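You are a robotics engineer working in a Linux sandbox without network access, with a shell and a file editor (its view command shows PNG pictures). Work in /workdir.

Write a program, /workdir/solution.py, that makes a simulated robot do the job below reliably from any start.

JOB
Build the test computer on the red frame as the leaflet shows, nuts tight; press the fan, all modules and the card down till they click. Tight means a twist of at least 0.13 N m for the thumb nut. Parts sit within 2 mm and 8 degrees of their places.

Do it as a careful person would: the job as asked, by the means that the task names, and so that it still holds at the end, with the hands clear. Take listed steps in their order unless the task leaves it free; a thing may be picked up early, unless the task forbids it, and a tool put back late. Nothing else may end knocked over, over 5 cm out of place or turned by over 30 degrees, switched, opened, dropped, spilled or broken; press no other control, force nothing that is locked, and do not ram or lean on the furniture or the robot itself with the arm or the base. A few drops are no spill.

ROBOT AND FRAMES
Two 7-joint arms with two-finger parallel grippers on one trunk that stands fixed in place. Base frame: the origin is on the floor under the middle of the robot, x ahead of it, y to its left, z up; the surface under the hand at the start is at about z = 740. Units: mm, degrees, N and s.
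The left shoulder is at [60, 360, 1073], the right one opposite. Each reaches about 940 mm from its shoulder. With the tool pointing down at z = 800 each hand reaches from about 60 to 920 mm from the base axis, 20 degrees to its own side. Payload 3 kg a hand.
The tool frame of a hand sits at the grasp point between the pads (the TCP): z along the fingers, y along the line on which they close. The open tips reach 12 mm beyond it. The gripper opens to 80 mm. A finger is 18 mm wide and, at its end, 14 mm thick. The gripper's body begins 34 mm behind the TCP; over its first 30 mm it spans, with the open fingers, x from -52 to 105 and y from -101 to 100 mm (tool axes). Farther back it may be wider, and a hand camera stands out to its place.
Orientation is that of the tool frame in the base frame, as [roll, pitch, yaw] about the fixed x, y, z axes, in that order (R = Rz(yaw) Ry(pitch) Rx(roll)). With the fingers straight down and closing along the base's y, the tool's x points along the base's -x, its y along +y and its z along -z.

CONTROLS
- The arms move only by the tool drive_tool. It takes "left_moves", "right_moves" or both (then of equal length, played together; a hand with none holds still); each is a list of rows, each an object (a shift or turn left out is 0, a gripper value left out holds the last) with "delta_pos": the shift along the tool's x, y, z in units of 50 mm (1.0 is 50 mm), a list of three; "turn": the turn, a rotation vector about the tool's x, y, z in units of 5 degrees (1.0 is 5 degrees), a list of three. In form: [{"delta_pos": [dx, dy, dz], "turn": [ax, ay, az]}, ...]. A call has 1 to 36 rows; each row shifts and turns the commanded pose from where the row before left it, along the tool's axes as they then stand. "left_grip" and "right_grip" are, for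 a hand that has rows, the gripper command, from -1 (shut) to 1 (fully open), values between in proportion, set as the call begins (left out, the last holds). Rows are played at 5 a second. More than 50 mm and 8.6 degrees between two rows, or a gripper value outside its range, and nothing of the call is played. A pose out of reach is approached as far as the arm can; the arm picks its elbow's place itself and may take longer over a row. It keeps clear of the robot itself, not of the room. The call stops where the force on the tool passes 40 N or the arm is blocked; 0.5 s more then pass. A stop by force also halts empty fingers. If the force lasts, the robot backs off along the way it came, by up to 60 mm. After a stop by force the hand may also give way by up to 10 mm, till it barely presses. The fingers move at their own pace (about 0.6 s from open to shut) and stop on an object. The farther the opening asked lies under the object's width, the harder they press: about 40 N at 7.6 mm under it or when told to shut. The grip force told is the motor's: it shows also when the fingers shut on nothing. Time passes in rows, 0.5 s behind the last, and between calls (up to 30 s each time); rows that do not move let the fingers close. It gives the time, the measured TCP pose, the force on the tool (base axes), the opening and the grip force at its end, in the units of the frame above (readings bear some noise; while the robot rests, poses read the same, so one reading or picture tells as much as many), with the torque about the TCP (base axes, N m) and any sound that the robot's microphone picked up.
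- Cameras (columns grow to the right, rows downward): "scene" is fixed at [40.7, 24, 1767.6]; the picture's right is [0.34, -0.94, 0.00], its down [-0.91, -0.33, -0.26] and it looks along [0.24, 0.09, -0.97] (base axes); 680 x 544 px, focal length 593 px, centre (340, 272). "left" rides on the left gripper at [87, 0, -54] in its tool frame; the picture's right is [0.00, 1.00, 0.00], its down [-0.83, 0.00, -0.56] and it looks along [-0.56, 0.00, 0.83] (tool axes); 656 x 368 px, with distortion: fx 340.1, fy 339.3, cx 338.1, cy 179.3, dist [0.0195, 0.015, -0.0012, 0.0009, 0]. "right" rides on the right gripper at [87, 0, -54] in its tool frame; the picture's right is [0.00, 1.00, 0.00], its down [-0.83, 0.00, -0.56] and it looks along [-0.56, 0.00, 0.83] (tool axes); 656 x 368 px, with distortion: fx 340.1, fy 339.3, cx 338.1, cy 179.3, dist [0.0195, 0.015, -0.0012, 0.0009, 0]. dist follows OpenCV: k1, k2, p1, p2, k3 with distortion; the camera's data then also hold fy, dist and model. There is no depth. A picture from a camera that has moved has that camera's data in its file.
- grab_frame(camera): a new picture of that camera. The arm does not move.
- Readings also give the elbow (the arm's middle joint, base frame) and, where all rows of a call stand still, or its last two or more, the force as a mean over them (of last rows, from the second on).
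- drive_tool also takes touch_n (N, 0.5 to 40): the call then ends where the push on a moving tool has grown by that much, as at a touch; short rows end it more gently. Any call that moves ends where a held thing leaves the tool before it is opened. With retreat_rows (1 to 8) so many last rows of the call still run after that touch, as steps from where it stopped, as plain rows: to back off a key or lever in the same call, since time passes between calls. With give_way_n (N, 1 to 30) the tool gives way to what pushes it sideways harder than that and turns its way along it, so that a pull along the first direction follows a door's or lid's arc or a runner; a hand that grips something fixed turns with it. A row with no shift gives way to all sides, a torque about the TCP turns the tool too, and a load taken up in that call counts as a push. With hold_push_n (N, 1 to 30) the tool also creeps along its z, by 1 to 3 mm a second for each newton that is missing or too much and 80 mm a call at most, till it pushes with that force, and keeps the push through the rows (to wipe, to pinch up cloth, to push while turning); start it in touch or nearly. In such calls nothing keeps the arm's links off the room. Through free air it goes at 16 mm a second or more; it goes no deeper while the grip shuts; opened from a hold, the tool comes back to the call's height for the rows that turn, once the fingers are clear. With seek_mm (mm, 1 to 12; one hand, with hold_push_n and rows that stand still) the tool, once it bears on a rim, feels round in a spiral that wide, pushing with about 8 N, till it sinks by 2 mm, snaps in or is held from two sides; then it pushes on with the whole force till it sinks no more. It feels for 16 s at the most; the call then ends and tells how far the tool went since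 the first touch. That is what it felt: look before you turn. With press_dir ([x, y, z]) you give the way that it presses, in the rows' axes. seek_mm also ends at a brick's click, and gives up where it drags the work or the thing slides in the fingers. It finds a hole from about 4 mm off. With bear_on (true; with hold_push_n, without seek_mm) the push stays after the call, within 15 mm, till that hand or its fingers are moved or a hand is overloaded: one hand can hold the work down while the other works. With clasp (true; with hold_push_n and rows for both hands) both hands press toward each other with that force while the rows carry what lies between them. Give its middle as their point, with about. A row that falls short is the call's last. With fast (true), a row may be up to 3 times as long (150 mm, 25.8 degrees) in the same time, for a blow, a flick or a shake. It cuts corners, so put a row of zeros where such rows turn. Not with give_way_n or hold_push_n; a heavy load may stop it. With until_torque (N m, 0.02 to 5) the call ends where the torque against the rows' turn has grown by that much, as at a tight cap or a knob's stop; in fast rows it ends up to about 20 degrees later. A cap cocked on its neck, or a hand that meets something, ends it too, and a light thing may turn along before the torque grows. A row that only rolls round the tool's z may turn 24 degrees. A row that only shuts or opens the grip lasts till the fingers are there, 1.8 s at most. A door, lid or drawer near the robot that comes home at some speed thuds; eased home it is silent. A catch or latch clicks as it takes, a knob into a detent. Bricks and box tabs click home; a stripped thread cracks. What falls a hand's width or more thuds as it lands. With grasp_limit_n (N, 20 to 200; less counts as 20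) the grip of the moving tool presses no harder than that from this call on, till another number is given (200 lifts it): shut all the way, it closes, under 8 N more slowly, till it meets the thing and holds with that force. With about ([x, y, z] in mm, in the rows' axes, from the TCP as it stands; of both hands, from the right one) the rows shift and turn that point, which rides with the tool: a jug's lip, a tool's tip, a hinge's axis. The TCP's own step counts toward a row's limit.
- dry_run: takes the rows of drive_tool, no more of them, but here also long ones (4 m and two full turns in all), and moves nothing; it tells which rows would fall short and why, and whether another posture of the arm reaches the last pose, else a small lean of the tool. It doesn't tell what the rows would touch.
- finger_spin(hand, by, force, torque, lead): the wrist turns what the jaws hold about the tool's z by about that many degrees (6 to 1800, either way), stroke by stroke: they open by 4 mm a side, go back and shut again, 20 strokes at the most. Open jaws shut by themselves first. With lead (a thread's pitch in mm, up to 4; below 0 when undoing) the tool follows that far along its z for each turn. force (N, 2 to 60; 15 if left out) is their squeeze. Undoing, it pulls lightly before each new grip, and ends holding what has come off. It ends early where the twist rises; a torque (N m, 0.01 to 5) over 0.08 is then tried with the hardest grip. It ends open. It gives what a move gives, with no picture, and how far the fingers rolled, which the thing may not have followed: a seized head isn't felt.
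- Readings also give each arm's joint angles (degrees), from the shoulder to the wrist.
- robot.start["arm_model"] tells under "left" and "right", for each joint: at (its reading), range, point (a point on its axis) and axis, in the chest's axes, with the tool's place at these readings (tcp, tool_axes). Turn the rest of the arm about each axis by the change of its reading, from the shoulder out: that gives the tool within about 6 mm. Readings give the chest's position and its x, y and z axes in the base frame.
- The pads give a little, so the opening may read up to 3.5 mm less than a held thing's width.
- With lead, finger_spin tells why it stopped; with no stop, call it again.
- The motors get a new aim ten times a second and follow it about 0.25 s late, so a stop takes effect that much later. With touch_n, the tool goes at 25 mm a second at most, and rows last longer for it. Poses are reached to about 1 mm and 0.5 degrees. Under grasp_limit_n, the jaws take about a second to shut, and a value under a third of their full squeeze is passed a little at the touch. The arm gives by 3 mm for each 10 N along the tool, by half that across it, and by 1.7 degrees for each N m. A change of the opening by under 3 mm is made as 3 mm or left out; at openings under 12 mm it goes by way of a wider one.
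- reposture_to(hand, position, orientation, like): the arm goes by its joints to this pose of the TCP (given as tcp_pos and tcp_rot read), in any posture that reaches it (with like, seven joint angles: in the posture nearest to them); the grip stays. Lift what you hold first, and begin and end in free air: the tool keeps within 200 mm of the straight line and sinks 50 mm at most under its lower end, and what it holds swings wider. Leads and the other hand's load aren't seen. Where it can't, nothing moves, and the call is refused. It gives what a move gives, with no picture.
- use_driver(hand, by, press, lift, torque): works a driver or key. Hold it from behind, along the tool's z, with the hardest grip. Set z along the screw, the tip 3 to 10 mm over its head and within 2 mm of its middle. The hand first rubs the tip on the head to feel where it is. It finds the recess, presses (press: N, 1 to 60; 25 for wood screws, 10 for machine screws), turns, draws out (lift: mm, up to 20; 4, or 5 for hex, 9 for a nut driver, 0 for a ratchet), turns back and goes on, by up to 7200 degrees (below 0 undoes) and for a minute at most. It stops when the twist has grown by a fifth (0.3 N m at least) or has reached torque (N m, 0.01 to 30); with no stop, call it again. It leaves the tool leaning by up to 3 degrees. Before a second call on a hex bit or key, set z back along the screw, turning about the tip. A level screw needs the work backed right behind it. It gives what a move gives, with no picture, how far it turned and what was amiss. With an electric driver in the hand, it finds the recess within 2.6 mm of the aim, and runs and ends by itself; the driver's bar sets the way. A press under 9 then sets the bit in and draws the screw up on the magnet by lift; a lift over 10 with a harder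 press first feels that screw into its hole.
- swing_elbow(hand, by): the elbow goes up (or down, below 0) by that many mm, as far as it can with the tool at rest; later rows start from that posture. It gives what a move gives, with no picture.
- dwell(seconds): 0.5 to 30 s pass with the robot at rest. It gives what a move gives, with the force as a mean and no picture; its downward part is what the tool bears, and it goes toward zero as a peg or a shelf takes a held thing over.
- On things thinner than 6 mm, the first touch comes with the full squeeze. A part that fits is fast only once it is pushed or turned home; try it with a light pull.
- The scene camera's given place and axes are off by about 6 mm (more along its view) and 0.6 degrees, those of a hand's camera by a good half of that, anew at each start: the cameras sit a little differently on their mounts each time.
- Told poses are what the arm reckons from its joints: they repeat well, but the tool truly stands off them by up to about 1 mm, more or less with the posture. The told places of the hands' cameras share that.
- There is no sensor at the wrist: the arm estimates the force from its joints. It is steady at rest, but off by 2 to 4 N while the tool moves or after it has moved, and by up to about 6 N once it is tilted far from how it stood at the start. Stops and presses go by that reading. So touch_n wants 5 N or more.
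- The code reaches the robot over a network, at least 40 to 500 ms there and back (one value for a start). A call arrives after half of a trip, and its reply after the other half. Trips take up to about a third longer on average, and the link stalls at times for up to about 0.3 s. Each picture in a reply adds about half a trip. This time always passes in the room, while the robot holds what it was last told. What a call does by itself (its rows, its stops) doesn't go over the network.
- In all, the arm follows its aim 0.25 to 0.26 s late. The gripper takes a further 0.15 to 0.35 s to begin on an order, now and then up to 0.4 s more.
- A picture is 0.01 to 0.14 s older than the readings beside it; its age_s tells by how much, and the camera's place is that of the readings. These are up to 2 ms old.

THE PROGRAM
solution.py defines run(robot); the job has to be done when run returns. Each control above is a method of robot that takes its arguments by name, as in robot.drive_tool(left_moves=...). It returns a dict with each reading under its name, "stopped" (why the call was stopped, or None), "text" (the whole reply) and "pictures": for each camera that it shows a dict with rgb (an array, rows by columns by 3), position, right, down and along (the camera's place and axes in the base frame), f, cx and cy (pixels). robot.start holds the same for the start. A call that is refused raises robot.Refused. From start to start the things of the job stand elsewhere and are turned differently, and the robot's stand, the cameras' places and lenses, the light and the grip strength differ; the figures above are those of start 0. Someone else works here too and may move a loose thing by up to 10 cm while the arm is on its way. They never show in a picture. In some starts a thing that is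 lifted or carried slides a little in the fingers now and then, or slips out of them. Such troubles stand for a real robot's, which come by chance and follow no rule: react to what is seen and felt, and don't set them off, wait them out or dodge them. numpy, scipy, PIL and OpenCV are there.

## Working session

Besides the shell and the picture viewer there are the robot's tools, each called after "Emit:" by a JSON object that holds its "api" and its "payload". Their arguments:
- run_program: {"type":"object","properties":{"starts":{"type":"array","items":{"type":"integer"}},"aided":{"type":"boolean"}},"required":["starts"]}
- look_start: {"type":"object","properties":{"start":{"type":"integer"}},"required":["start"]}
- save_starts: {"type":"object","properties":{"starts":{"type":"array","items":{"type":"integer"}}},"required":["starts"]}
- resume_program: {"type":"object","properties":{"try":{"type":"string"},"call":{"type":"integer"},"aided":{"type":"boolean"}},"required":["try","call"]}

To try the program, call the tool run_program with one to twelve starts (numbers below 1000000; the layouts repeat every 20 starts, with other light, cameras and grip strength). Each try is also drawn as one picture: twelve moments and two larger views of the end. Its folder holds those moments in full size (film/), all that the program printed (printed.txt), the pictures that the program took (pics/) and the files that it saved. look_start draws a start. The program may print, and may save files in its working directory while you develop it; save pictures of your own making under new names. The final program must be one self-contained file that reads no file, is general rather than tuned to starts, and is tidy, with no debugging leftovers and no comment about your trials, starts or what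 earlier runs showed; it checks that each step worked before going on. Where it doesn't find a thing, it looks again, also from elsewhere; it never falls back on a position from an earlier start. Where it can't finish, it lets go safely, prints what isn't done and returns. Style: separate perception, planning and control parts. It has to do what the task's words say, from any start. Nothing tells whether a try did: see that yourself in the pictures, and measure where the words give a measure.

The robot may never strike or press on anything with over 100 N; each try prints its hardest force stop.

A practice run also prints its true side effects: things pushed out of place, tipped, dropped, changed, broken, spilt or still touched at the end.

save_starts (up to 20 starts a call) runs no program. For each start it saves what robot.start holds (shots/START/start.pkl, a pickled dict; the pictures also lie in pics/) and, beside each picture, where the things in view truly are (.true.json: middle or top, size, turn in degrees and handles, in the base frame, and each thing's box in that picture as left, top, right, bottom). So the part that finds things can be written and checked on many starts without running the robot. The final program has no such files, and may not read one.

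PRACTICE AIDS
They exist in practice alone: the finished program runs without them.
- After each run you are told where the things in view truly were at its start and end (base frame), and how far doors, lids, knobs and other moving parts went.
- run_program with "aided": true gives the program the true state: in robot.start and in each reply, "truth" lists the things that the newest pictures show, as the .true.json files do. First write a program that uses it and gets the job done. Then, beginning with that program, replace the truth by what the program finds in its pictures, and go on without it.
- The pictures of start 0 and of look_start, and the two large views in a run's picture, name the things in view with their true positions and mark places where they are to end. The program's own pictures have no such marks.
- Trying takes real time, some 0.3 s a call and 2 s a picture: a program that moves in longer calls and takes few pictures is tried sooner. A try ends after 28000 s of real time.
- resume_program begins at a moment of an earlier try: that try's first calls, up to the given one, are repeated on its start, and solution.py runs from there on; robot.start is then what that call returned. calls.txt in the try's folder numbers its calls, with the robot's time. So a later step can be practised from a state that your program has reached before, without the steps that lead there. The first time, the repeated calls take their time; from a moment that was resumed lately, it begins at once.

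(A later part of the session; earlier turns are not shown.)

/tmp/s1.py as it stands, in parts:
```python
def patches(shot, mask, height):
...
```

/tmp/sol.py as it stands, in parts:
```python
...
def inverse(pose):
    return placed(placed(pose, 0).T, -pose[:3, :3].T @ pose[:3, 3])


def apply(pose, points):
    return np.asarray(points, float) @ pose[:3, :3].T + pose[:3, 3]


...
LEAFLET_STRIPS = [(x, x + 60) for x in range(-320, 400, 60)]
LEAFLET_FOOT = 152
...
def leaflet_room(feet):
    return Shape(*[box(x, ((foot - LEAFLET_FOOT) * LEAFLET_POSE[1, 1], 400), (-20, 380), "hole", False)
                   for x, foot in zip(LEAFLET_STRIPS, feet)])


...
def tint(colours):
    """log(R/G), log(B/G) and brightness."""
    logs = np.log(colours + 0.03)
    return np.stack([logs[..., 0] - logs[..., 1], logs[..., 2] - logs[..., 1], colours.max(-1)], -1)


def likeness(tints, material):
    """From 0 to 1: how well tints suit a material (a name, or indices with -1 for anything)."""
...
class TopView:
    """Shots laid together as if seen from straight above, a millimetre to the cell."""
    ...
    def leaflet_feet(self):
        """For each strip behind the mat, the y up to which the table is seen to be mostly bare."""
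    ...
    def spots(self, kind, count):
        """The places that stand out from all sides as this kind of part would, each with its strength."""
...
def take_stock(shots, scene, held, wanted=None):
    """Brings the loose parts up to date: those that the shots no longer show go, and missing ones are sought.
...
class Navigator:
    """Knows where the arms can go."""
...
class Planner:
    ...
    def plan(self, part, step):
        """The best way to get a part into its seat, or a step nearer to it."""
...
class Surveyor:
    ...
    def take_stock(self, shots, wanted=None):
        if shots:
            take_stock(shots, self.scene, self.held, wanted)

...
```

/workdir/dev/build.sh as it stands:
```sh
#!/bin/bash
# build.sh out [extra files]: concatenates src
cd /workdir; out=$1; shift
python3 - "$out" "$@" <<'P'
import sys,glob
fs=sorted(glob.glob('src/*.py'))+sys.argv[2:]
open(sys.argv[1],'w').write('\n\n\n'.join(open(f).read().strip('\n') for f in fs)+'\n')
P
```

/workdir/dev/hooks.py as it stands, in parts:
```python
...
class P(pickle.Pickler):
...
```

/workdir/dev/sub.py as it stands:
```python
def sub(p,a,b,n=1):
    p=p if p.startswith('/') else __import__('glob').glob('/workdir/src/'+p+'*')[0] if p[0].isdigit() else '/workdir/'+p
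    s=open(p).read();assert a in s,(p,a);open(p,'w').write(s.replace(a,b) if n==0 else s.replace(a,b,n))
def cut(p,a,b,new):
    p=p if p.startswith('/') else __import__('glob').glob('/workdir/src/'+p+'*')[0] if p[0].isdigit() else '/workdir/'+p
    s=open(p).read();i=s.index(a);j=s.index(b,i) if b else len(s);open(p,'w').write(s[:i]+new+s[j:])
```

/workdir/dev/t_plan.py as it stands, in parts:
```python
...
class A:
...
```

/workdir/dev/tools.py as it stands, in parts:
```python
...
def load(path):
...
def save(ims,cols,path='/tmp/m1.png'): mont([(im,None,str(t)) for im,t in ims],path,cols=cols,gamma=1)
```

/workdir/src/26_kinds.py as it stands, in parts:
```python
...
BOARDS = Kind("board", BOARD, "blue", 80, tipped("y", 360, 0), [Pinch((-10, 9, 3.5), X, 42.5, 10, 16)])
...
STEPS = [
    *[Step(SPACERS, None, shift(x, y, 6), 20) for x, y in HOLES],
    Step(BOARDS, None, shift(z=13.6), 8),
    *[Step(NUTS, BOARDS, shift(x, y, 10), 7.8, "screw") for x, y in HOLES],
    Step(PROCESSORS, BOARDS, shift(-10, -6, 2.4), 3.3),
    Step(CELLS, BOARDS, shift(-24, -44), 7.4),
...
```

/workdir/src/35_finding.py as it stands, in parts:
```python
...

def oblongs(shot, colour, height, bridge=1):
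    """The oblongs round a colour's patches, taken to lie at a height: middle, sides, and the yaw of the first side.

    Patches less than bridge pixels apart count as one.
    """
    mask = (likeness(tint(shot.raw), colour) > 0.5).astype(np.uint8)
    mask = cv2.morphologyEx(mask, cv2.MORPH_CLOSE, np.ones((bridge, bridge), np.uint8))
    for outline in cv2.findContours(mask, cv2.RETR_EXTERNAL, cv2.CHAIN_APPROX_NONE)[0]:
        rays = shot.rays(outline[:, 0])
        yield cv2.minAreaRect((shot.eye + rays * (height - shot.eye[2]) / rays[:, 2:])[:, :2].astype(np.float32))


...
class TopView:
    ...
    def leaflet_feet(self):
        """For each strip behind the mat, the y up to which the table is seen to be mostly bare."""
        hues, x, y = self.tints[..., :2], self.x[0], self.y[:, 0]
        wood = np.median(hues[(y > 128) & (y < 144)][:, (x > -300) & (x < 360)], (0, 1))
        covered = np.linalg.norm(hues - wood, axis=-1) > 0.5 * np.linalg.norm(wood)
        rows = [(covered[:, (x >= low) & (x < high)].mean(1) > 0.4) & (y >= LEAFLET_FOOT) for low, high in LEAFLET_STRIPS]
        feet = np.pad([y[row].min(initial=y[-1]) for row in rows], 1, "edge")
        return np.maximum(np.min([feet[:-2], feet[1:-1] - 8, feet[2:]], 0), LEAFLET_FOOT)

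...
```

```bash
cd /workdir && sed -n '54,66p;155,175p' runs/053_start305/log.txt | cut -c1-220; cat src/36_strays.py; sed -n 1,66p src/25_parts.py
```

```text
 128  222  === step 4 board real 500
 132  229   base frame 0.79 [ 0.4 -0.7  0.   0.1] total [ 0.3 -0.7  0.4 -0.1]
 134  231   base frame 0.74 [ 0.1 -0.  -0.  -0.1] total [ 0.4 -0.7  0.4 -0.1]
 134  231   take board [483.  387.9 771.3] t1 left cost 0.4 lean 1 open 55  
 138  236   reloc board 0.63 [ 0.1 -0.   0.3 -0.1 -0.   0.1] t1 TRUE[-0.1  0.1  0.4] t1 y-14.0
 140  240   reloc board 0.58 [ 0.  -0.1 -0.  -0.   0.1  0. ] t1 TRUE[-0.1  0.2  0.5] t1 y-14.0
 142  244   closed gap 41.7 [-0.1  0.2 -0.2] F [-3.4 -0.8  3.5]
 147  251   held 0.52 [-0.3  0.1 -0.5 -0.2 -0.3 -0.1] [-9.4 10.1 12.8]  
 149  254   held 0.51 [ 0.1  0.  -0.1  0.  -0.1 -0. ] [-9.4 10.1 12.7]  
 152  259   touch_down 1 left 11.4 (-0.3 0.3|0.0 0.1 -0.12)  -> left 0.3 (-0.2 -0.2|0.0 0.1 -0.02) F[-0.7  0.2 -0.5] gap 41.7
 156  263   base frame 0.68 [-0.3 -0.1  0.1 -0.1] total [ 0.1 -0.8  0.4 -0.2]
 156  263   sits True 0.60 [0.3 0.1 0.1] t0.1 TRUE[ 0.7 -0.1  0.3] t0 y-90.0
 156  263  === step 5 thumb nut real 564
 342  947  === step 9 processor real 1728
 342  947   take processor [390.6 410.1 757.3] t0 left cost 2.1 lean 0 open 51  
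 347  960   reloc processor 0.04 [-0.2 -2.8 -0.   0.   0.  -0. ] t0 TRUE[ 130.6 -185.3   12.8] t2 y-163.0
 347  960   TROUBLE Lost the processor is not where it was seen
 353  968   stock - [] + processor(516,231 t19 s58) n 18
 353  968   take processor [516.4 231.  778.9] t19 left cost 14.2 lean 11 open 51 rest 
 356  995   reloc processor 0.57 [  4.1  -9.1  -8.6 -14.6   5.8  -0.1] t3 TRUE[ 0.2 -0.6 -0.4] t2 y-163.0
 356  995   take processor [520.8 222.6 770.4] t3 left cost 13.2 lean 3 open 51 rest 
 360 1010   reloc processor 0.63 [-0.  -0.6  0.6 -4.9  0.7 -1. ] t1 TRUE[ 0.2 -0.1 -1. ] t2 y-163.0
 362 1013   reloc processor 0.65 [ 0.1 -0.3 -0.5 -1.7  0.   0. ] t2 TRUE[ 0.1  0.1 -0.5] t2 y-163.0
 368 1021   closed gap 36.3 [-0.7 -0.3 -1.9] F [ 0.3 -0.9  0.5]
 439 1378   ! drive_tool ['stopped in row 3 (left hand): the held thing left the tool; the commanded pose is now the measured one']
 444 1387   TROUBLE Trouble a part stays caught in the board
 444 1387   take processor [520.9 221.9 770.5] t2 left cost 16.2 lean 9 open 51 rest 
 448 1425   reloc processor 0.49 [ 1.3  4.1 -0.4  1.6  1.2 -0.2] t2 TRUE[-0.2  0.1 -0.1] t2 y-163.0
 450 1428   reloc processor 0.46 [ 0.   0.1 -0.  -0.2 -0.9 -0.5] t1 TRUE[-0.2  0.  -0.1] t2 y-163.0
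 453 1433   closed gap 36.3 [-0.3  0.1 -0.3] F [1.3 0.9 1. ]
 509 1697   ! drive_tool ['stopped in row 1 (left hand): the held thing left the tool; the commanded pose is now the measured one']
 514 1705   TROUBLE Trouble a part stays caught in the board
 514 1705   take processor [522.2 226.  770.1] t1 right cost 18.7 lean 8 open 51 rest 
 519 1747   reloc processor 0.59 [-2.1 -0.6 -0.   0.2  0.2  0.7] t1 TRUE[-0.1 -0.4 -0.1] t2 y-162.0
# ----------------------------------------------------------------------------
# Perception, third part: finding a part that has fallen, whatever its pose
# ----------------------------------------------------------------------------

class Clues:
    """What a shot says for or against each material at half its resolution, beyond what the scene accounts for."""

    def __init__(self, shot, scene):
        self.shot, self.focal, self.half = shot, shot.focal[0] / 2, shot.size // 8 * 2
        u, v = np.meshgrid(*[np.arange(-half, half) / self.focal for half in self.half])
        self.rays = np.stack([u, v, np.ones_like(u)], -1) @ shot.pose[:3, :3].T
        pixels = shot.project(shot.eye + 100 * self.rays)
        tints = tint(shot.colours(pixels))
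        bodies = [scene.mat, *scene.bodies, scene.leaflet, *shot.riders]
        self.depth, what = (np.reshape(values, (*self.half[::-1], -1)).repeat(2, 0).repeat(2, 1)
                            for values in first_hit(bodies, shot.eye, self.rays[::2, ::2].reshape(-1, 3)))
        self.points = shot.eye + self.rays * np.minimum(self.depth, 1e4)
        ground = apply(inverse(scene.mat.pose), self.points)[..., :2]
        telling = shot.inside(pixels) & (what[..., 0] <= len(scene.bodies)) & ((ground > TABLE[0]) & (ground < TABLE[1])).all(-1)
        likes, explained = [likeness(tints, material) for material in MATERIAL_NAMES], np.zeros(u.shape)
        for on_mat, material in itertools.product((False, True), range(len(likes))):
            where, like = ((what[..., 0] == 0) == on_mat) & (what[..., 3] == material), likes[material]
            if on_mat and (where & telling).any():
                like = self.like_ground(tints, np.median(tints[where & telling], 0))
            explained = np.maximum(explained, like * cv2.dilate(where.astype(np.uint8), np.ones((3, 3), np.uint8)))
        self.gains = ((np.array(likes) - explained - 0.1) * telling).astype(np.float32)
        self.gains[:, [0, -1]] = self.gains[:, :, [0, -1]] = 0

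    @staticmethod
    def like_ground(tints, usual):
        """How well tints suit the mat or the table, which may be in the shade but are not much brighter."""
        light = np.log(tints[..., 2] / usual[2] + 0.01)
        off = (((tints - usual)[..., :2] / 0.12) ** 2).sum(-1) + (np.maximum(light - 0.12, 0) / 0.15) ** 2
        return (1 - np.clip(-light - 0.15, 0, 0.5)) / (1 + off)

    def support(self, points, normals, materials):
        """How much the shot gains from each of many poses of a part, given by the points of its skin."""
        local = apply(inverse(self.shot.pose), points)
        facing = np.maximum(-(normals * unit(points - self.shot.eye)).sum(-1), 0)
        cells = local[..., :2] * self.focal / np.maximum(local[..., 2:], 1) + self.half + 0.5
        u, v = np.moveaxis(np.clip(cells, 0, 2 * self.half - 1).astype(int), -1, 0)
        materials = np.where((materials == WHITE) & (normals[..., 2] > 0.7), LIT, materials)
        return 4 * (facing * self.gains[materials, v, u] * (local[..., 2] < self.depth[v, u, 0] + 5)).mean(-1)


class Dragnet:
    """Tries thousands of poses of a fallen part wherever the shots show something new, and improves the best."""

    def __init__(self, shots, scene):
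        self.scene, self.kind, self.clues = scene, scene.stray.kind, [Clues(shot, scene) for shot in shots]
        self.random = np.random.default_rng(0)
        self.corner = scene.mat.pose[:2, 3] - (300, 600)
        grid = np.stack(np.meshgrid(np.arange(0, 600, 2.5), np.arange(0, 1200, 2.5), indexing="ij"), -1)
        heights, materials = (values.reshape(grid.shape[:2]) for values in
                              scene.heights(grid.reshape(-1, 2) + self.corner, [scene.mat, *scene.bodies]))
        self.floor = cv2.erode(np.where(materials == HOLE, np.minimum(heights, FRAME_TOP - 10), heights), np.ones((2, 2)))
        self.ground = cv2.dilate(heights, np.ones((3, 3)))

    def over(self, heights, points):
        """How high points lie over a map of heights."""
        cells = np.clip(((points[..., :2] - self.corner) / 2.5 + 0.5).astype(int), 0, np.array(heights.shape) - 1)
        return points[..., 2] - heights[cells[..., 0], cells[..., 1]]

    def worth(self, turns, middles):
        """How well the shots bear poses out, less what it counts against them to cut into things or to hover."""
        points, normals, materials = self.kind.shape.skin
        points, normals = points @ turns.transpose(0, 2, 1) + middles[:, None], normals @ turns.transpose(0, 2, 1)
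        return (sum(clues.support(points, normals, materials) for clues in self.clues) / len(self.clues)
                - np.clip(-self.over(self.floor, points) / 3 - 0.3, 0, 1).mean(1)
                - np.clip(self.over(self.ground, points).min(1) - 2, 0, 30) / 30)

    def cast(self, count):
        """Random turns and middles, each with a point of the part's skin where a shot has that material to spare."""
        points, _, materials = self.kind.shape.skin
        stances = self.random.choice([stance[:3, :3] for stance, _ in self.kind.stances], count)
        tilts = self.random.normal(size=(count, 3)) * (1, 1, 0) * self.random.choice([0, 10, 25, 70], (count, 1))
        turns = (Rotation.from_euler("z", self.random.uniform(0, 360, (count, 1)), degrees=True)
                 * Rotation.from_rotvec(tilts, degrees=True)).as_matrix() @ stances
        middles, anchors = np.zeros((count, 3)), self.random.integers(len(points), size=count)
        for (number, clues), material in itertools.product(enumerate(self.clues), np.unique(materials)):
            rows = np.flatnonzero((np.arange(count) % len(self.clues) == number) & (materials[anchors] == material))
            odds = (np.maximum(cv2.blur(clues.gains[material], (2, 2)), 0.01) ** 3 * self.scene.nearness(clues.points)).ravel()
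            cells = self.random.choice(len(odds), len(rows), p=odds / odds.sum())
            rays, cloud = clues.rays.reshape(-1, 3)[cells], points @ turns[rows].transpose(0, 2, 1)
            middle = clues.points.reshape(-1, 3)[cells] - cloud[np.arange(len(rows)), anchors[rows]]
            for _ in range(2):
                rise = -np.quantile(self.over(self.floor, cloud + middle[:, None]), 0.03, axis=1, keepdims=True)
                middle += rays * rise / np.minimum(rays[:, 2:], -0.3)
            middles[rows] = middle
        return turns, middles

    def catch(self):
        """The likeliest poses, each unlike the others."""
        (turns, middles), shape = self.cast(6000), self.kind.shape
        worth = self.worth(turns, middles)
        for kept, rounds, stride in ((400, 4, 0.16), (120, 8, 0.1), (40, 16, 0.05), (10, 24, 0.025)):
            order = np.argsort(-worth * self.scene.nearness(middles) ** 0.2)
            sorts = np.c_[middles / (4 + shape.radius / 4), 2 * turns[:, 2], 2 * np.abs(turns[:, :2] @ self.kind.along)]
            best = order[np.sort(np.unique(np.round(sorts[order]), axis=0, return_index=True)[1])[:kept]]
            turns, middles, worth, kept = turns[best], middles[best], worth[best], len(best)
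            for _ in range(rounds):
                steps = self.random.normal(size=(5 * kept, 6)) * stride * (self.random.random((5 * kept, 6)) < 0.5)
                tried = (Rotation.from_rotvec(steps[:, 3:]).as_matrix() @ turns.repeat(5, 0),
                         middles.repeat(5, 0) + steps[:, :3] * (10 + shape.radius / 2))
                values = self.worth(*tried)
                rows = values.reshape(kept, 5).argmax(1) + 5 * np.arange(kept)
                better = values[rows] > worth
                turns[better], middles[better], worth[better] = (new[rows[better]] for new in (*tried, values))
        poses = np.tile(np.eye(4), (len(worth), 1, 1))
        poses[:, :3, :3], poses[:, :3, 3] = turns, middles - turns @ shape.bounds.mean(0)
        return poses[worth > 0]

    def find(self):
        """Parts at the likeliest poses, fitted to the edges in the shots and scored by them."""
        found, others = [], self.scene.bodies
        for pose in self.catch():
            part = Part(self.kind, pose)
            near = best_shots([clues.shot for clues in self.clues], part.middle, 0.6 * part.shape.radius, 3)
            if near and not (self.kind is BOARDS and part.tilt > 60):
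                fit(part, near, np.array([4, 4, 4, 8, 8, 8]), others, (12, 6, 4, 3, 2))
                part.score = evidence(part, near, others)
                found.append(part)
        return found


def named_as_before(part, before, shots):
    """Of the poses in which a part looks the same, that which is nearest to the one it had; print tells the drive's top."""
    if part.kind is CELLS:
        return spun_like(part, before)
    pose = part.pose
    if part.kind is DRIVES:
        bands = [apply(pose, [(0, y, z) for y in range(-34, 35) for z in range(low, low + 6)]) for low in (53, 11)]
        top, bottom = (sum(shot.colours(shot.project(band)[None]).mean() for shot in shots) for band in bands)
        if part.tilt > 135 or part.tilt > 45 and bottom > top:
            pose = pose @ shift(z=70) @ turn("y", 180)
    return min((pose @ twin for twin in yaws(part.kind.stances[0][1])),
               key=lambda pose: np.linalg.norm(difference(pose, before)[3:]))
# The parts, each in the axes that it has in the finished computer: x toward the drive's
# slot, y toward the memory modules, z up.
CORNERS = [(-1, 1), (1, 1), (-1, -1), (1, -1)]
HOLES = [(78.0 * i, 78.0 * j) for i, j in CORNERS]


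def at_corners(half, solid):
    return [piece for i, j in CORNERS for piece in solid(half * i, half * j)]


# The frame's origin lies on its top, in the middle of the four studs.
FRAME = Shape(
    box((-96.65, 152.65), 94.65, (-4.5, 0), "red"),
    at_corners(78, lambda x, y: cylinder(x, y, 2, (0, 10.5), "hole", False) + cylinder(x, y, 1.8, (10.5, 20), "metal")),
    socket(130, 0, 7.4, 53.5, (0, 16), "black"))
SPACER = Shape(cylinder(0, 0, 6, 6, "white"), cylinder(0, 0, 2.1, 6.02, "hole"))
NUT = Shape(cylinder(0, 0, 10, (-5, 5), "gold"), cylinder(0, 0, 5, (-10, -5), "gold"),
            cylinder(0, 0, 2.0, (-10.02, 5.02), "hole"))
BOARD = Shape(
    box(85, 85, (-1.6, 0), "blue"),
    at_corners(78, lambda x, y: cylinder(x, y, 4.7, (-0.1, 0.02), "ring") + cylinder(x, y, 2.3, (-0.1, 0.04), "hole")),
    box(68, around(64, 3.8), (0, 7.3), "gold"), box(68, around(44, 3.8), (0, 7.3), "gold"),
    box((-85, -63), (6, 32), (0, 26), "metal"), box((-85, -63), (-20, 4), (0, 22), "metal"),
    box((-85, -63), (-41, -23), (0, 28), "metal"),
    box(around(-10, 17), around(-6, 17), (0, 2.4), "white"),
    box((-31, -29), around(-6, 21.2), (0, 5.7), "black"), box((9, 11), around(-6, 21.2), (0, 5.7), "black"),
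    [piece for x in ((-29, -22), (2, 9)) for y in ((-27.2, -25.2), (13.2, 15.2))
     for piece in box(x, y, (0, 5.7), "black", False)],
    cylinder(-42, -6, 1.6, (0, 16.5), "gold"), cylinder(22, -6, 1.6, (0, 16.5), "gold"),
    [piece for y in range(-18, 23, 10)
     for piece in cylinder(42, y, 3, (0, 7.2), "black", False) + cylinder(42, y, 2.9, (7.2, 7.4), "metal")],
    box((54, 74), (-8, 12), (0, 0.8), "black"), box((-50, -42), (22, 30), (0, 0.8), "black"),
    box((-55, -45), (-57, -47), (0, 0.8), "black"), box((4, 12), (-52, -44), (0, 0.8), "black"),
    socket(-24, -44, 12.3, 3.8, (0, 7.4), "black"), socket(52, -42, 26, 6.1, (0, 10), "metal"),
    socket(-15, -72, 28, 3.4, (0, 7), "black"))
PROCESSOR = Shape(box(18.9, 18.9, (0, 1.6), "green"), box(15.7, 15.7, (1.6, 4.7), "metal"))
SINK = Shape(
    box(25, 25, (0, 24), "metal"), box(39, 7, (0, 2.7), "metal"),
    cylinder(-32, 0, 2.3, (-0.02, 2.72), "hole"), cylinder(32, 0, 2.3, (-0.02, 2.72), "hole"),
    at_corners(20, lambda x, y: cylinder(x, y, 1.6, (24, 31), "metal", False)))
FAN = Shape(box(25, 25, (0, 15), "black"), cylinder(0, 0, 7.5, (14, 15.02), "white"),
            at_corners(20, lambda x, y: cylinder(x, y, 1.9, (-0.02, 15.02), "hole")))
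CELL = Shape([(np.array([[-10, -1.6, 0], [10, 1.6, 20]], float), 1, MATERIAL_NAMES.index("steel"), True)])
MEMORY = Shape(box(63, 2.8, (8, 31.5), "green"), box(66.5, 0.7, (0, 31), "green"), box(66.52, 0.72, (-0.02, 6), "gold"))
DRIVE = Shape(box(3.5, 50, (0, 70), "dark"), box(3.52, 42.5, (22.5, 49), "white"))
POWER = Shape(box(26, 0.8, (17.5, 40), "gold"), box(26, 5, (8, 17.5), "white"), box(23, 3.5, (0, 8), "white"),
              [piece for x in (-16, 0, 16) for piece in box(around(x, 5), 5.4, (22, 34.5), "black")])
CARD = Shape(box(42, 0.9, (7, 52), "red"), box(25, 0.9, (0, 7), "gold"),
             box((-42, -22), 7, (32, 48), "metal"), box(7.8, 2, (20, 35.6), "black"))

# The work mat with what is fixed on it, in the axes of the frame as that stands on it at first.
MAT = Shape(box((-322, 378), (-190, 120), (-18, -10), "grey"), box(1500, 1500, (-80, -18), "hole", False))
HOLDERS = Shape(
    socket(208, 35, 6.3, 70, (-10, 5), "grey"), socket(254, 35, 6.3, 70, (-10, 5), "grey"),
    socket(310, 40, 6.8, 53.3, (-10, 5), "grey"), socket(353, -10, 4.7, 13.2, (-10, 0.7), "grey"),
    socket(253, -87, 45.3, 4.1, (-10, 6), "grey"), socket(266, -153, 29.2, 8.2, (-10, 5.4), "grey"),
    [piece for x in (-180, -280) for piece in box(around(x, 3), (-38, 82), (-10, -3), "grey", False)],
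    box(around(-282, 12), around(-135, 12), (-10, -3), "grey", False), cylinder(367, 110, 6, (-10, -7), "metal", False))
TABLE = np.array([(-520, -238), (438, 220)])  # the part of the table where things may lie
FRAME_TOP = 758.0  # the frame on the mat on the table

# The room beside and behind the work place in which other things may stand, and that round an arm's column.
SURROUNDINGS = Shape(box((440, 900), (-120, 600), (-20, 140), "hole", False),
                     box(900, (190, 600), (-20, 140), "hole", False))
COLUMN = Shape(*[cylinder(0, 0, radius, z, "white") for radius, z in ((104, (-350, -225)), (88, (-225, -75)), (130, 75))])
```

```bash
cd /workdir && cat > dev/e.py <<'EOF'
from sub import *
sub('35','''        """For each strip behind the mat, the y up to which the table is seen to be mostly bare."""
''','''        """For each strip behind the mat, the y up to which nothing much but the board is seen to cover the table."""
''')
sub('35','''        covered = np.linalg.norm(hues - wood, axis=-1) > 0.5 * np.linalg.norm(wood)
''','''        covered = (np.linalg.norm(hues - wood, axis=-1) > 0.5 * np.linalg.norm(wood)).astype(np.uint8)
        for outline in patches(self.tints, "blue", 9):
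            if cv2.contourArea(outline) > 3000 and y[outline[:, 0, 1].min()] < LEAFLET_FOOT - 30:
                middle, sides, angle = cv2.minAreaRect(outline)
                cv2.fillConvexPoly(covered, cv2.boxPoints((middle, np.add(sides, 12), angle)).astype(np.int32), 0)
''')
sub('35','''def oblongs(shot, colour, height, bridge=1):
    """The oblongs round a colour's patches, taken to lie at a height: middle, sides, and the yaw of the first side.

    Patches less than bridge pixels apart count as one.
    """
    mask = (likeness(tint(shot.raw), colour) > 0.5).astype(np.uint8)
    mask = cv2.morphologyEx(mask, cv2.MORPH_CLOSE, np.ones((bridge, bridge), np.uint8))
    for outline in cv2.findContours(mask, cv2.RETR_EXTERNAL, cv2.CHAIN_APPROX_NONE)[0]:
''','''def patches(tints, colour, bridge):
    """The outlines of a colour's patches; those less than bridge pixels apart count as one."""
    mask = (likeness(tints, colour) > 0.5).astype(np.uint8)
    mask = cv2.morphologyEx(mask, cv2.MORPH_CLOSE, np.ones((bridge, bridge), np.uint8))
    return cv2.findContours(mask, cv2.RETR_EXTERNAL, cv2.CHAIN_APPROX_NONE)[0]


def oblongs(shot, colour, height, bridge=1):
    """The oblongs round a colour's patches, taken to lie at a height: middle, sides, and the yaw of the first side."""
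    for outline in patches(tint(shot.raw), colour, bridge):
''')
EOF
dev/py dev/e.py; cat dev/t_sv.py; sed -n '/^def take_stock/,/^def /p' src/38_tracking.py
cat > /tmp/t2.py <<'EOF'
from tools import *
ims=[]
for st in (300,301,302,303,304,305,306,307,309,311,315,317):
    f=sorted(glob.glob(f'/workdir/runs/053_start{st}/stock*.pk'))[0]
    shots,scene,held=load(f)
    v=TopView(shots,scene);feet=v.leaflet_feet();print(st,feet)
    if st in (302,304,315):
        im=(np.clip(v.colours,0,1)**.8*255).astype('uint8').copy()
        for (a,b),y in zip(LEAFLET_STRIPS,feet): cv2.line(im,(a+520,int(y)+244),(b+520,int(y)+244),(255,0,0),1)
        ims.append((im[::-1][:300].copy(),st))
save(ims,1)
EOF
dev/py /tmp/t2.py
```

```text
from tools import *
from t_plan import A
NAMES={'nylon spacer':SPACERS,'thumb nut':NUTS,'blue main board':BOARDS,'processor':PROCESSORS,'alloy heat sink':SINKS,'test drive':DRIVES,'clock cell':CELLS,'cooler fan':FANS,'green memory module':MEMORIES,'power module':POWERS,'network card':CARDS}
def rd(k): return '%s_start%d'%('029' if k<12 else '030',100+k)
def truths(k):
    T=[]
    for f in sorted(glob.glob(f'/workdir/shots/{k}/pics/*.true.json')):
        j=json.load(open(f))
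        for t in (j if isinstance(j,list) else j.get('things',[])):
            if not any(u['name']==t['name'] and np.linalg.norm(np.array(u.get('centre',[0,0,0]))-t.get('centre',[0,0,0]))<3 for u in T): T.append(t)
    return T
def scene_of(k,fresh=False):
    f=f'/tmp/sv{k}.pkl';names={v.name:v for v in KIT}
    if fresh or not os.path.exists(f):
        S,sc,_=load(rd(k)+'/'+os.path.basename(glob.glob(f'/workdir/runs/{rd(k)}/stock*.pk')[0])[:-3]);take_stock(S,sc,[])
        pickle.dump((sc.frame.pose,[(p.kind.name,p.pose,p.score) for p in sc.loose]),open(f,'wb'))
    F,P=pickle.load(open(f,'rb'));sc=Scene();sc.lay_out(Body(FRAME,F))
    for n,p,s in P: sc.loose.append(Part(names[n],p));sc.loose[-1].score=s
    return sc
def find(k):
    t0=time.time();sc=scene_of(k,True);T=truths(k);out=[]
    for kind,n in KIT.items():
        P=[p for p in sc.loose if p.kind is kind];tr=[t for t in T if NAMES.get(t['name']) is kind];r=[]
        for p in P:
            d=[np.linalg.norm(np.array(t['centre'])[:2]-p.middle[:2]) for t in tr];s='%d'%(p.score*100)
            if d:
                t=tr[np.argmin(d)];tilt=p.tilt;tt=t['tilt']
                if kind is SPACERS: tilt=min(tilt,180-tilt);tt=min(tt,180-tt)
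                if min(d)>4: s+='!%d'%min(d)
                elif abs(tilt-tt)>6: s+='/t%d:%d'%(tilt,tt)
            else: s+='?(%d,%d t%d)'%(*p.middle[:2],p.tilt)
            r.append(s)
        out.append(kind.name[-4:]+' '+' '.join(r)+' MISS'*max(0,n-len(P)))
    return f'{k} {time.time()-t0:.0f}s '+'|'.join(out)
def plan(k):
    sc=scene_of(k);st=pickle.load(open(f'/workdir/runs/{rd(k)}/start.pkl','rb'));arms=[A(s,st) for s in ('right','left')];pl=Planner(Navigator(sc,arms));out=[];t0=time.time()
    for step in STEPS:
        ps=[p for p in sc.loose if p.kind is step.kind];s='-'
        if ps:
            p=ps[0];s=''
            for _ in range(4):
                t1=time.time();P=pl.plan(p,step)
                if P.cost==np.inf: s+='FAIL';break
                s+='%s%d'%(P.arm.side[0].upper(),P.cost)+('^%d'%lean_of(p.pose@P.grip.pose) if lean_of(p.pose@P.grip.pose)>10 else '')+('(%ds)'%(time.time()-t1) if time.time()-t1>8 else '')
                q=P.arm.kinematics.posture(p.pose@P.grip.pose)[0]
                if q[5]<30: s+='[q6=%d]'%q[5]
                if P.meeting is None and P.rest is None:
                    q=P.arm.kinematics.posture(sc.seat(step)@pl.seating(P.arm,P.grip,step,p.pose@P.grip.pose,p)[1]@P.grip.pose)[0]
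                    if q[5]<30: s+='[seat q6=%d]'%q[5]
                if P.meeting is not None: s+='H x%d'%P.second.grip.pinch.pose[0,3]
                if P.rest is None: break
                t=Part(p.kind,P.rest);s+='>t%d>'%t.tilt;p.pose=settled(t,sc)
            sc.loose.remove(p)
        sc.built.append(Part(step.kind,sc.seat(step)));out.append(step.kind.name.split()[-1][:3]+':'+s if step.kind not in (SPACERS,NUTS) else s)
    return f'{k} {time.time()-t0:.0f}s '+' '.join(out)
if __name__=='__main__':
    from multiprocessing import Pool
    cv2.setNumThreads(1)
    for r in Pool(2).imap(globals()[sys.argv[1]],[int(a) for a in sys.argv[2:]] or range(20)): print(r,flush=True)
def take_stock(shots, scene, held, wanted=None):
    """Brings the loose parts up to date: those that the shots no longer show go, and missing ones are sought.

    A wanted kind is sought first, also in what was taken for something else with some doubt.
    """
    for part in list(scene.loose):
        near = [shot for shot in best_shots(shots, part.middle, part.kind.spot) if shot.shows(part.cloud).mean() > 0.9]
        others = [body for body in scene.bodies if body is not part]
        if near and (part.score < SURE + 0.08 * bool(wanted) or evidence(part, near, others) < SEEN - 0.08):
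            scene.loose.remove(part)
    view = TopView(shots, scene)
    for kind in sorted(KIT, key=lambda kind: kind is not wanted):
        if scene.missing(kind, held) > 0:
            scene.loose += find_parts(kind, scene.missing(kind, held), shots, view, scene)
300 [211. 211. 211. 162. 154. 153. 152. 152. 152. 152. 152. 154.]
301 [211. 211. 181. 173. 177. 184. 192. 199. 206. 208. 208. 208.]
302 [211. 208. 198. 188. 180. 185. 189. 193. 197. 201. 205. 211.]
303 [211. 211. 211. 179. 171. 165. 160. 155. 152. 152. 152. 152.]
304 [211. 211. 160. 152. 160. 172. 175. 177. 180. 183. 188. 196.]
305 [184. 176. 156. 152. 156. 163. 159. 156. 152. 152. 152. 204.]
306 [167. 159. 165. 173. 180. 188. 196. 204. 208. 208. 208. 208.]
307 [211. 211. 211. 211. 207. 196. 186. 176. 168. 176. 211. 211.]
309 [211. 211. 152. 152. 152. 153. 159. 165. 164. 172. 186. 192.]
311 [211. 211. 204. 196. 186. 175. 166. 158. 166. 211. 211. 208.]
315 [158. 166. 211. 206. 198. 192. 189. 183. 177. 170. 164. 172.]
317 [189. 181. 179. 182. 181. 180. 178. 177. 185. 211. 211. 211.]
```

View /tmp/m1.png

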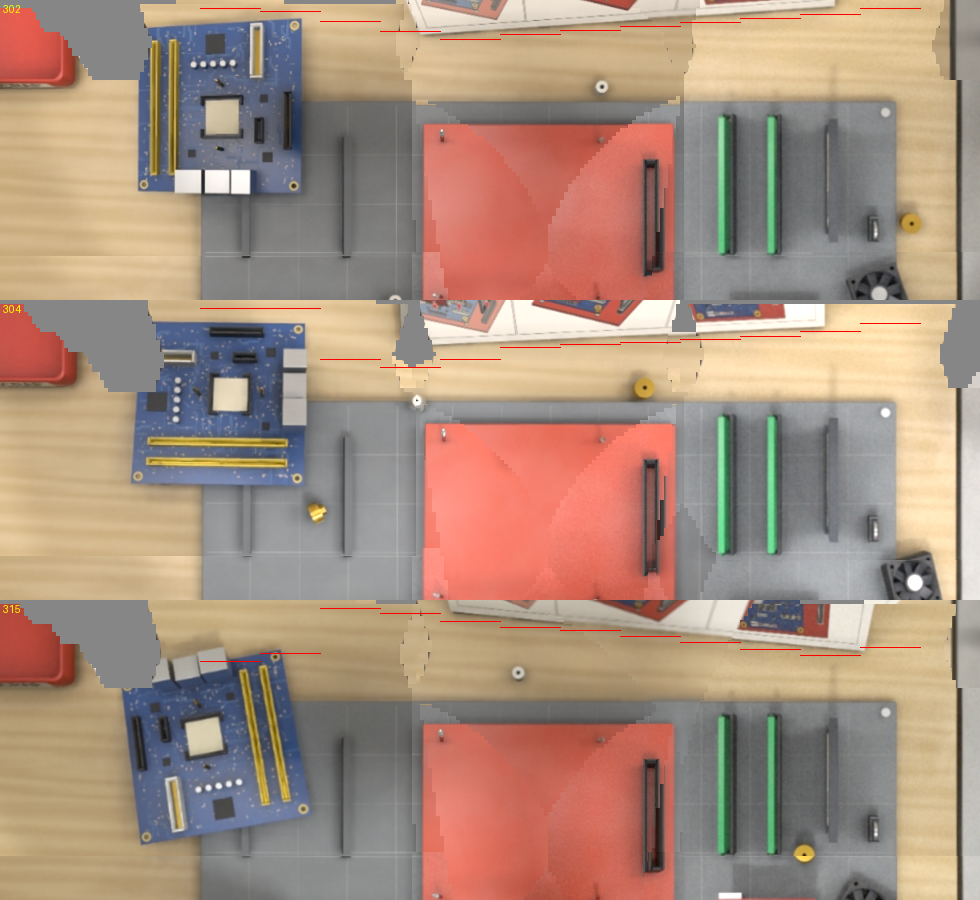

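```bash
cd /workdir && cat > /tmp/t3.py <<'EOF'
from tools import *
from t_plan import A
def job(st):
    f=sorted(glob.glob(f'/workdir/runs/053_start{st}/stock*.pk'))[0]
    shots,sc,held=load(f)
    sc.leaflet.shape=leaflet_room(itertools.repeat(LEAFLET_FOOT))
    sc.leaflet.shape=leaflet_room(TopView(shots,sc).leaflet_feet())
    v=TopView(shots,sc)
    sp=[(np.round(apply(inverse(sc.mat.pose),p)[:2]),round(float(s),2)) for p,s in v.spots(BOARDS,5)]
    take_stock(shots,sc,[])
    s=pickle.load(open(f'/workdir/runs/053_start{st}/start.pkl','rb'));arms=[A(x,s) for x in ('right','left')];pl=Planner(Navigator(sc,arms))
    b=[p for p in sc.loose if p.kind is BOARDS]
    r=f'{st} n={len(sc.loose)} spots {sp} board {[(p.middle,round(p.score,2),round(p.tilt)) for p in b]}'
    if b: P=pl.plan(b[0],STEPS[4]);r+=f' cost {P.cost:.1f}'
    return r
if __name__=='__main__':
    from multiprocessing import Pool
    cv2.setNumThreads(1)
    for r in Pool(2).imap(job,[302,304,315,305]): print(r,flush=True)
EOF
time dev/py /tmp/t3.py; sed -n '/def worth/,/^    def /p' src/30_vision.py; grep -n "^BOARDS" -A3 src/26_kinds.py; sed -n '/^class Kind/,/^class Part/p' src/26_kinds.py
```

```text
302 n=18 spots [(array([-290.,  106.]), 1.0), (array([270., -64.]), 0.08)] board [(array([587.97, 383.96, 766.55]), np.float64(0.77), 8)] cost 0.6
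304 n=18 spots [(array([-300.,   96.]), 1.0), (array([290., -54.]), 0.08)] board [(array([696.56, 479.33, 765.5 ]), np.float64(0.79), 8)] cost 1.2
315 n=18 spots [(array([-300.,   66.]), 1.0), (array([240., -54.]), 0.05)] board [(array([501.27, 436.76, 768.57]), np.float64(0.76), 7)] cost 1.2
305 n=18 spots [(array([-250.,  -34.]), 1.0), (array([270., -64.]), 0.07)] board [(array([482.96, 387.88, 771.25]), np.float64(0.75), 1)] cost 0.4
    def worth(self, points):
        """How well the shot shows points: best from near by and from straight above."""
        rays = points - self.eye
        return self.shows(points) * unit(rays)[:, 2] ** 4 / np.linalg.norm(rays, axis=1)

    def colours(self, pixels):
67:BOARDS = Kind("board", BOARD, "blue", 80, tipped("y", 360, 0), [Pinch((-10, 9, 3.5), X, 42.5, 10, 16)])
68-PROCESSORS = Kind("processor", PROCESSOR, "green", 22, tipped("y", 90, 0),
69-                  [Pinch((0, 0, 0.9), Y, 38, 10, low=True), Pinch((0, 0, 3.2), Y, 31.4, 10.9, 10, 7),
70-                   Pinch((0, 0, 0.9), X, 38, 10, -1, low=True),
class Kind:
    """A sort of part: how it shows in a picture, how it can stand or lie, and how it can be held.

    cue and spot: what marks it out from above, and the radius of that mark.
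    stances: the turns in which it can rest, each with the yaw after which it looks the same again.
    alike: the turns after which it fits its place as before.  stands: its poses in the mat's holders.
    thin: it stands upright only in a slot.
    """

    def __init__(self, name, shape, cue, spot, stances, pinches, alike=(np.eye(4),), stands=(), thin=False):
        self.name, self.shape, self.cue, self.spot = name, shape, cue, spot
        self.stances, self.pinches, self.alike, self.stands, self.thin = stances, pinches, alike, stands, thin
        self.round = stances[0][1] == 0
        self.along = np.eye(3)[np.diff(shape.bounds, axis=0)[0, :2].argmax()]  # the longer of its level axes
        self.cloud = shape.surface(max(shape.radius / 12, 2.0))

    def orientations(self):
        step = float(np.clip(np.degrees(6 / self.shape.radius), 9, 30))
        return [turn("z", yaw) @ stance for stance, period in self.stances
                for yaw in np.linspace(0, period, max(int(period / step), 1), endpoint=False)]


SPACERS = Kind("spacer", SPACER, "bright", 6, tipped("y", 0, 0) + tipped("y", 180, 90),
               all_round(12, 8.5, 5, (0, 3, -3)) + [Pinch((0, 0, 0), Z, 12, 8.5, -1, 1, (5, 5, 0))], yaws(30))
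NUTS = Kind("thumb nut", NUT, "gold", 10, tipped("y", 0, 0, 180) + tipped("y", 360, 45, 90), all_round(20, 10, 2),
            yaws(30))
BOARDS = Kind("board", BOARD, "blue", 80, tipped("y", 360, 0), [Pinch((-10, 9, 3.5), X, 42.5, 10, 16)])
PROCESSORS = Kind("processor", PROCESSOR, "green", 22, tipped("y", 90, 0),
                  [Pinch((0, 0, 0.9), Y, 38, 10, low=True), Pinch((0, 0, 3.2), Y, 31.4, 10.9, 10, 7),
                   Pinch((0, 0, 0.9), X, 38, 10, -1, low=True),
                   *[Pinch(off * along + 0.9 * Z, across, 38, 10, -1, 3, low=True)
                     for along, across in ((X, Y), (Y, X)) for off in (14, -14)]],
                  stands=[shift(-282, -135, -3) @ turn("z", 5)])
CELLS = Kind("clock cell", CELL, "bright", 8, tipped("x", 180, 0) + tipped("x", 0, 90),
             [*[Pinch((x, 0, 16.5), Y, 3.2, 8, 46, abs(x) / 4) for x in (0, 4, -4)], Pinch((0, 0, 19), Y, 3.2, 8, 4, 3),
              Pinch((0, 0, 3), X, 20, 9.5, -1, low=True, square=True)],
             [cell_spin(angle) for angle in range(-45, 46, 15)],
             [shift(353, -10, -10) @ turn("z", 90)], thin=True)
SINKS = Kind("heat sink", SINK, "ribbed", 25, tipped("y", 180, 0), [Pinch((0, 0, 21), Y, 50, 8)], yaws(180))
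FANS = Kind("fan", FAN, "hub", 8, tipped("y", 90, 0), [Pinch((0, 0, 7.5), across, 50, 7.5, 16) for across in (X, Y)],
            yaws(90))
MEMORIES = Kind("memory module", MEMORY, "green", 25, tipped("x", 180, 0) + tipped("x", 360, 90),
                [*[Pinch((x, 0, 28), Y, 5.6, 10, 8, abs(x) / 12) for x in (0, 24, -24, 42, -42)],
                 *[Pinch((x, 0, 15.7), Z, 31.5, 8.4, -1, low=True) for x in (-48, 48, -24, 24)]],
                stands=[shift(x, 35, -10) @ turn("z", 90) for x in (208, 254)], thin=True)
DRIVES = Kind("drive", DRIVE, "dark", 40, tipped("y", 180, 0, 90),
              [Pinch((0, 0, 60), X, 7, 4), *[Pinch((0, y, 60), X, 7, 4, 8, 3) for y in (35, -35)],
               *[Pinch((0, y, 35), Z, 70, 9, -1, low=True) for y in (-35, 35, -15, 15)]],
              stands=[shift(310, 40, -10)], thin=True)
POWERS = Kind("power module", POWER, "gold", 20, tipped("x", 180, 0) + tipped("x", 360, 90),
              [Pinch((0, 0, 28), Y, 10.8, 8, 16), Pinch((0, 0, 13), X, 52, 8, -1)],
              stands=[shift(266, -153, -10)], thin=True)
CARDS = Kind("card", CARD, "red", 32, tipped("x", 360, 0, 90, -90),
             [*[Pinch((x, 0, 45), Y, 1.6, 6, 8, cost) for x, cost in ((0, 0), (5, 1.5), (10, 4), (14, 4.5))],
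              *[Pinch((-32, y, 45.3), X, 20, 9, -1, 4) for y in (-4.7, 4.7)],
              *[Pinch((-32, y, 40), Z, 16, 9, -1) for y in (-4.7, 4.7)]],
             stands=[shift(253, -87, -10) @ turn("z", yaw) for yaw in (0, 180)], thin=True)

HANDLE = Pinch((130, 0, 14), X, 14.8, 4)  # the frame can be held by the drive's slot

# What is in the kit, large parts first.
KIT = {BOARDS: 1, DRIVES: 1, MEMORIES: 2, CARDS: 1, POWERS: 1, SINKS: 1, FANS: 1, PROCESSORS: 1, CELLS: 1,
       NUTS: 4, SPACERS: 4}


class Part(Body):
real	1m17.290s
user	2m26.251s
sys	0m1.124s
```

```bash
cd /workdir && ls -d runs/05[0-3]* | tr '\n' ' '; for r in runs/052*; do echo $r; grep -v "^ *[0-9]* *[0-9]* *\(held\|base\)" $r/log.txt | cut -c1-200 | head -30; done; sed -n '368,385p' runs/053_start305/calls.txt | cut -c1-250
```

```text
runs/050_start219 runs/051_start225 runs/052_start225 runs/053_start300 runs/053_start301 runs/053_start302 runs/053_start303 runs/053_start304 runs/053_start305 runs/053_start306 runs/053_start307 runs/053_start309 runs/053_start311 runs/053_start315 runs/053_start317 runs/052_start225
 139  253  === step 4 board real 0
 145  260   take board [483.5 388.3 772. ] t1 left cost 0.4 lean 1 open 55  
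 149  265   reloc board 0.63 [-0.  -0.3 -0.3 -0.2  0.1  0.1] t1 TRUE[-0.5 -0.   0.3] t1 y-14.0
 151  269   reloc board 0.49 [ 0.  -0.   0.1 -0.  -0.   0. ] t0 TRUE[-0.5  0.   0.2] t1 y-14.0
 153  274   closed gap 41.8 [-0.4 -0.3  0.7] F [ 1.  -1.1 -2.6]
 163  289   touch_down 1 left 11.4 (-0.3 0.2|-0.3 -0.0 0.02)  -> left 0.3 (-0.1 0.4|-0.0 0.4 0.32) F[-5.   1.5  8.3] gap 41.8
 169  296   sits True 0.61 [ 0.3 -0.2  0.2] t0.1 TRUE[ 0.4 -0.2 -0.1] t0 y-91.0
 169  296  === step 9 processor real 51
 169  296   take processor [525.3 222.8 769.9] t1 left cost 13.6 lean 7 open 51 rest 
 173  318   reloc processor 0.55 [ 0.5  0.6  0.5  0.   0.3 -1.1] t1 TRUE[-0.8 -0.3 -0.4] t2 y-162.0
 175  321   reloc processor 0.66 [ 0.  -0.   0.2 -0.2 -0.3  0. ] t1 TRUE[-0.8 -0.3 -0.6] t2 y-162.0
 179  328   closed gap 36.2 [-0.1  0.7  0.4] F [ 1.2 -0.3 -2.6]
 215  431   HAUL True [ 0.3 30.1 -0.1  0.  -0.1  0. ]
 225  455   touch_down 1 left -15.8 (-103.5 155.0|0.4 7.5 0.60)  -> left -25.0 (-103.7 154.8|0.3 7.2 0.60) F[-1.1  0.4  3.4] gap 36.2
 228  459   take processor [416.9 293.3 749.8] t0 left cost 5.4 lean 7 open 51  
 232  464   reloc processor 0.65 [ 1.3 -1.5  0.5  0.9 -0.1 -0.1] t0 TRUE[-0.1  1.3 -0.3] t0 y-90.0
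 234  467   reloc processor 0.59 [-0.1  0.1  0.1  0.   0.1 -0. ] t0 TRUE[-0.1  1.1 -0.4] t0 y-90.0
 237  473   closed gap 36.2 [ 0.4 -0.8 -0.2] F [ 0.3 -0.6 -0.5]
 247  490   touch_down 1 left 6.5 (0.1 0.5|0.3 -0.0 0.11)  -> left -0.4 (0.5 -0.3|0.3 -0.0 0.01) F[-2.5  0.9  8.5] gap 36.2
 253  496   sits True 0.60 [ 0.4 -1.2 -0.2] t3.6 TRUE[-0.5  0.6 -0.6] t0 y-91.0
 255  502  END real 598
368 1020.9 s drive_tool
369 1024.2 s reposture_to
370 1025.5 s drive_tool
371 1028.3 s drive_tool
372 1029.5 s drive_tool
373 1030.7 s drive_tool
374 1031.9 s drive_tool
375 1033.2 s drive_tool
376 1034.4 s drive_tool
377 1035.6 s drive_tool
378 1036.8 s drive_tool
379 1038.1 s drive_tool
380 1039.3 s drive_tool
381 1040.5 s drive_tool
382 1049.1 s dwell
383 1050.3 s drive_tool
384 1059.0 s dwell
385 1060.2 s drive_tool
```

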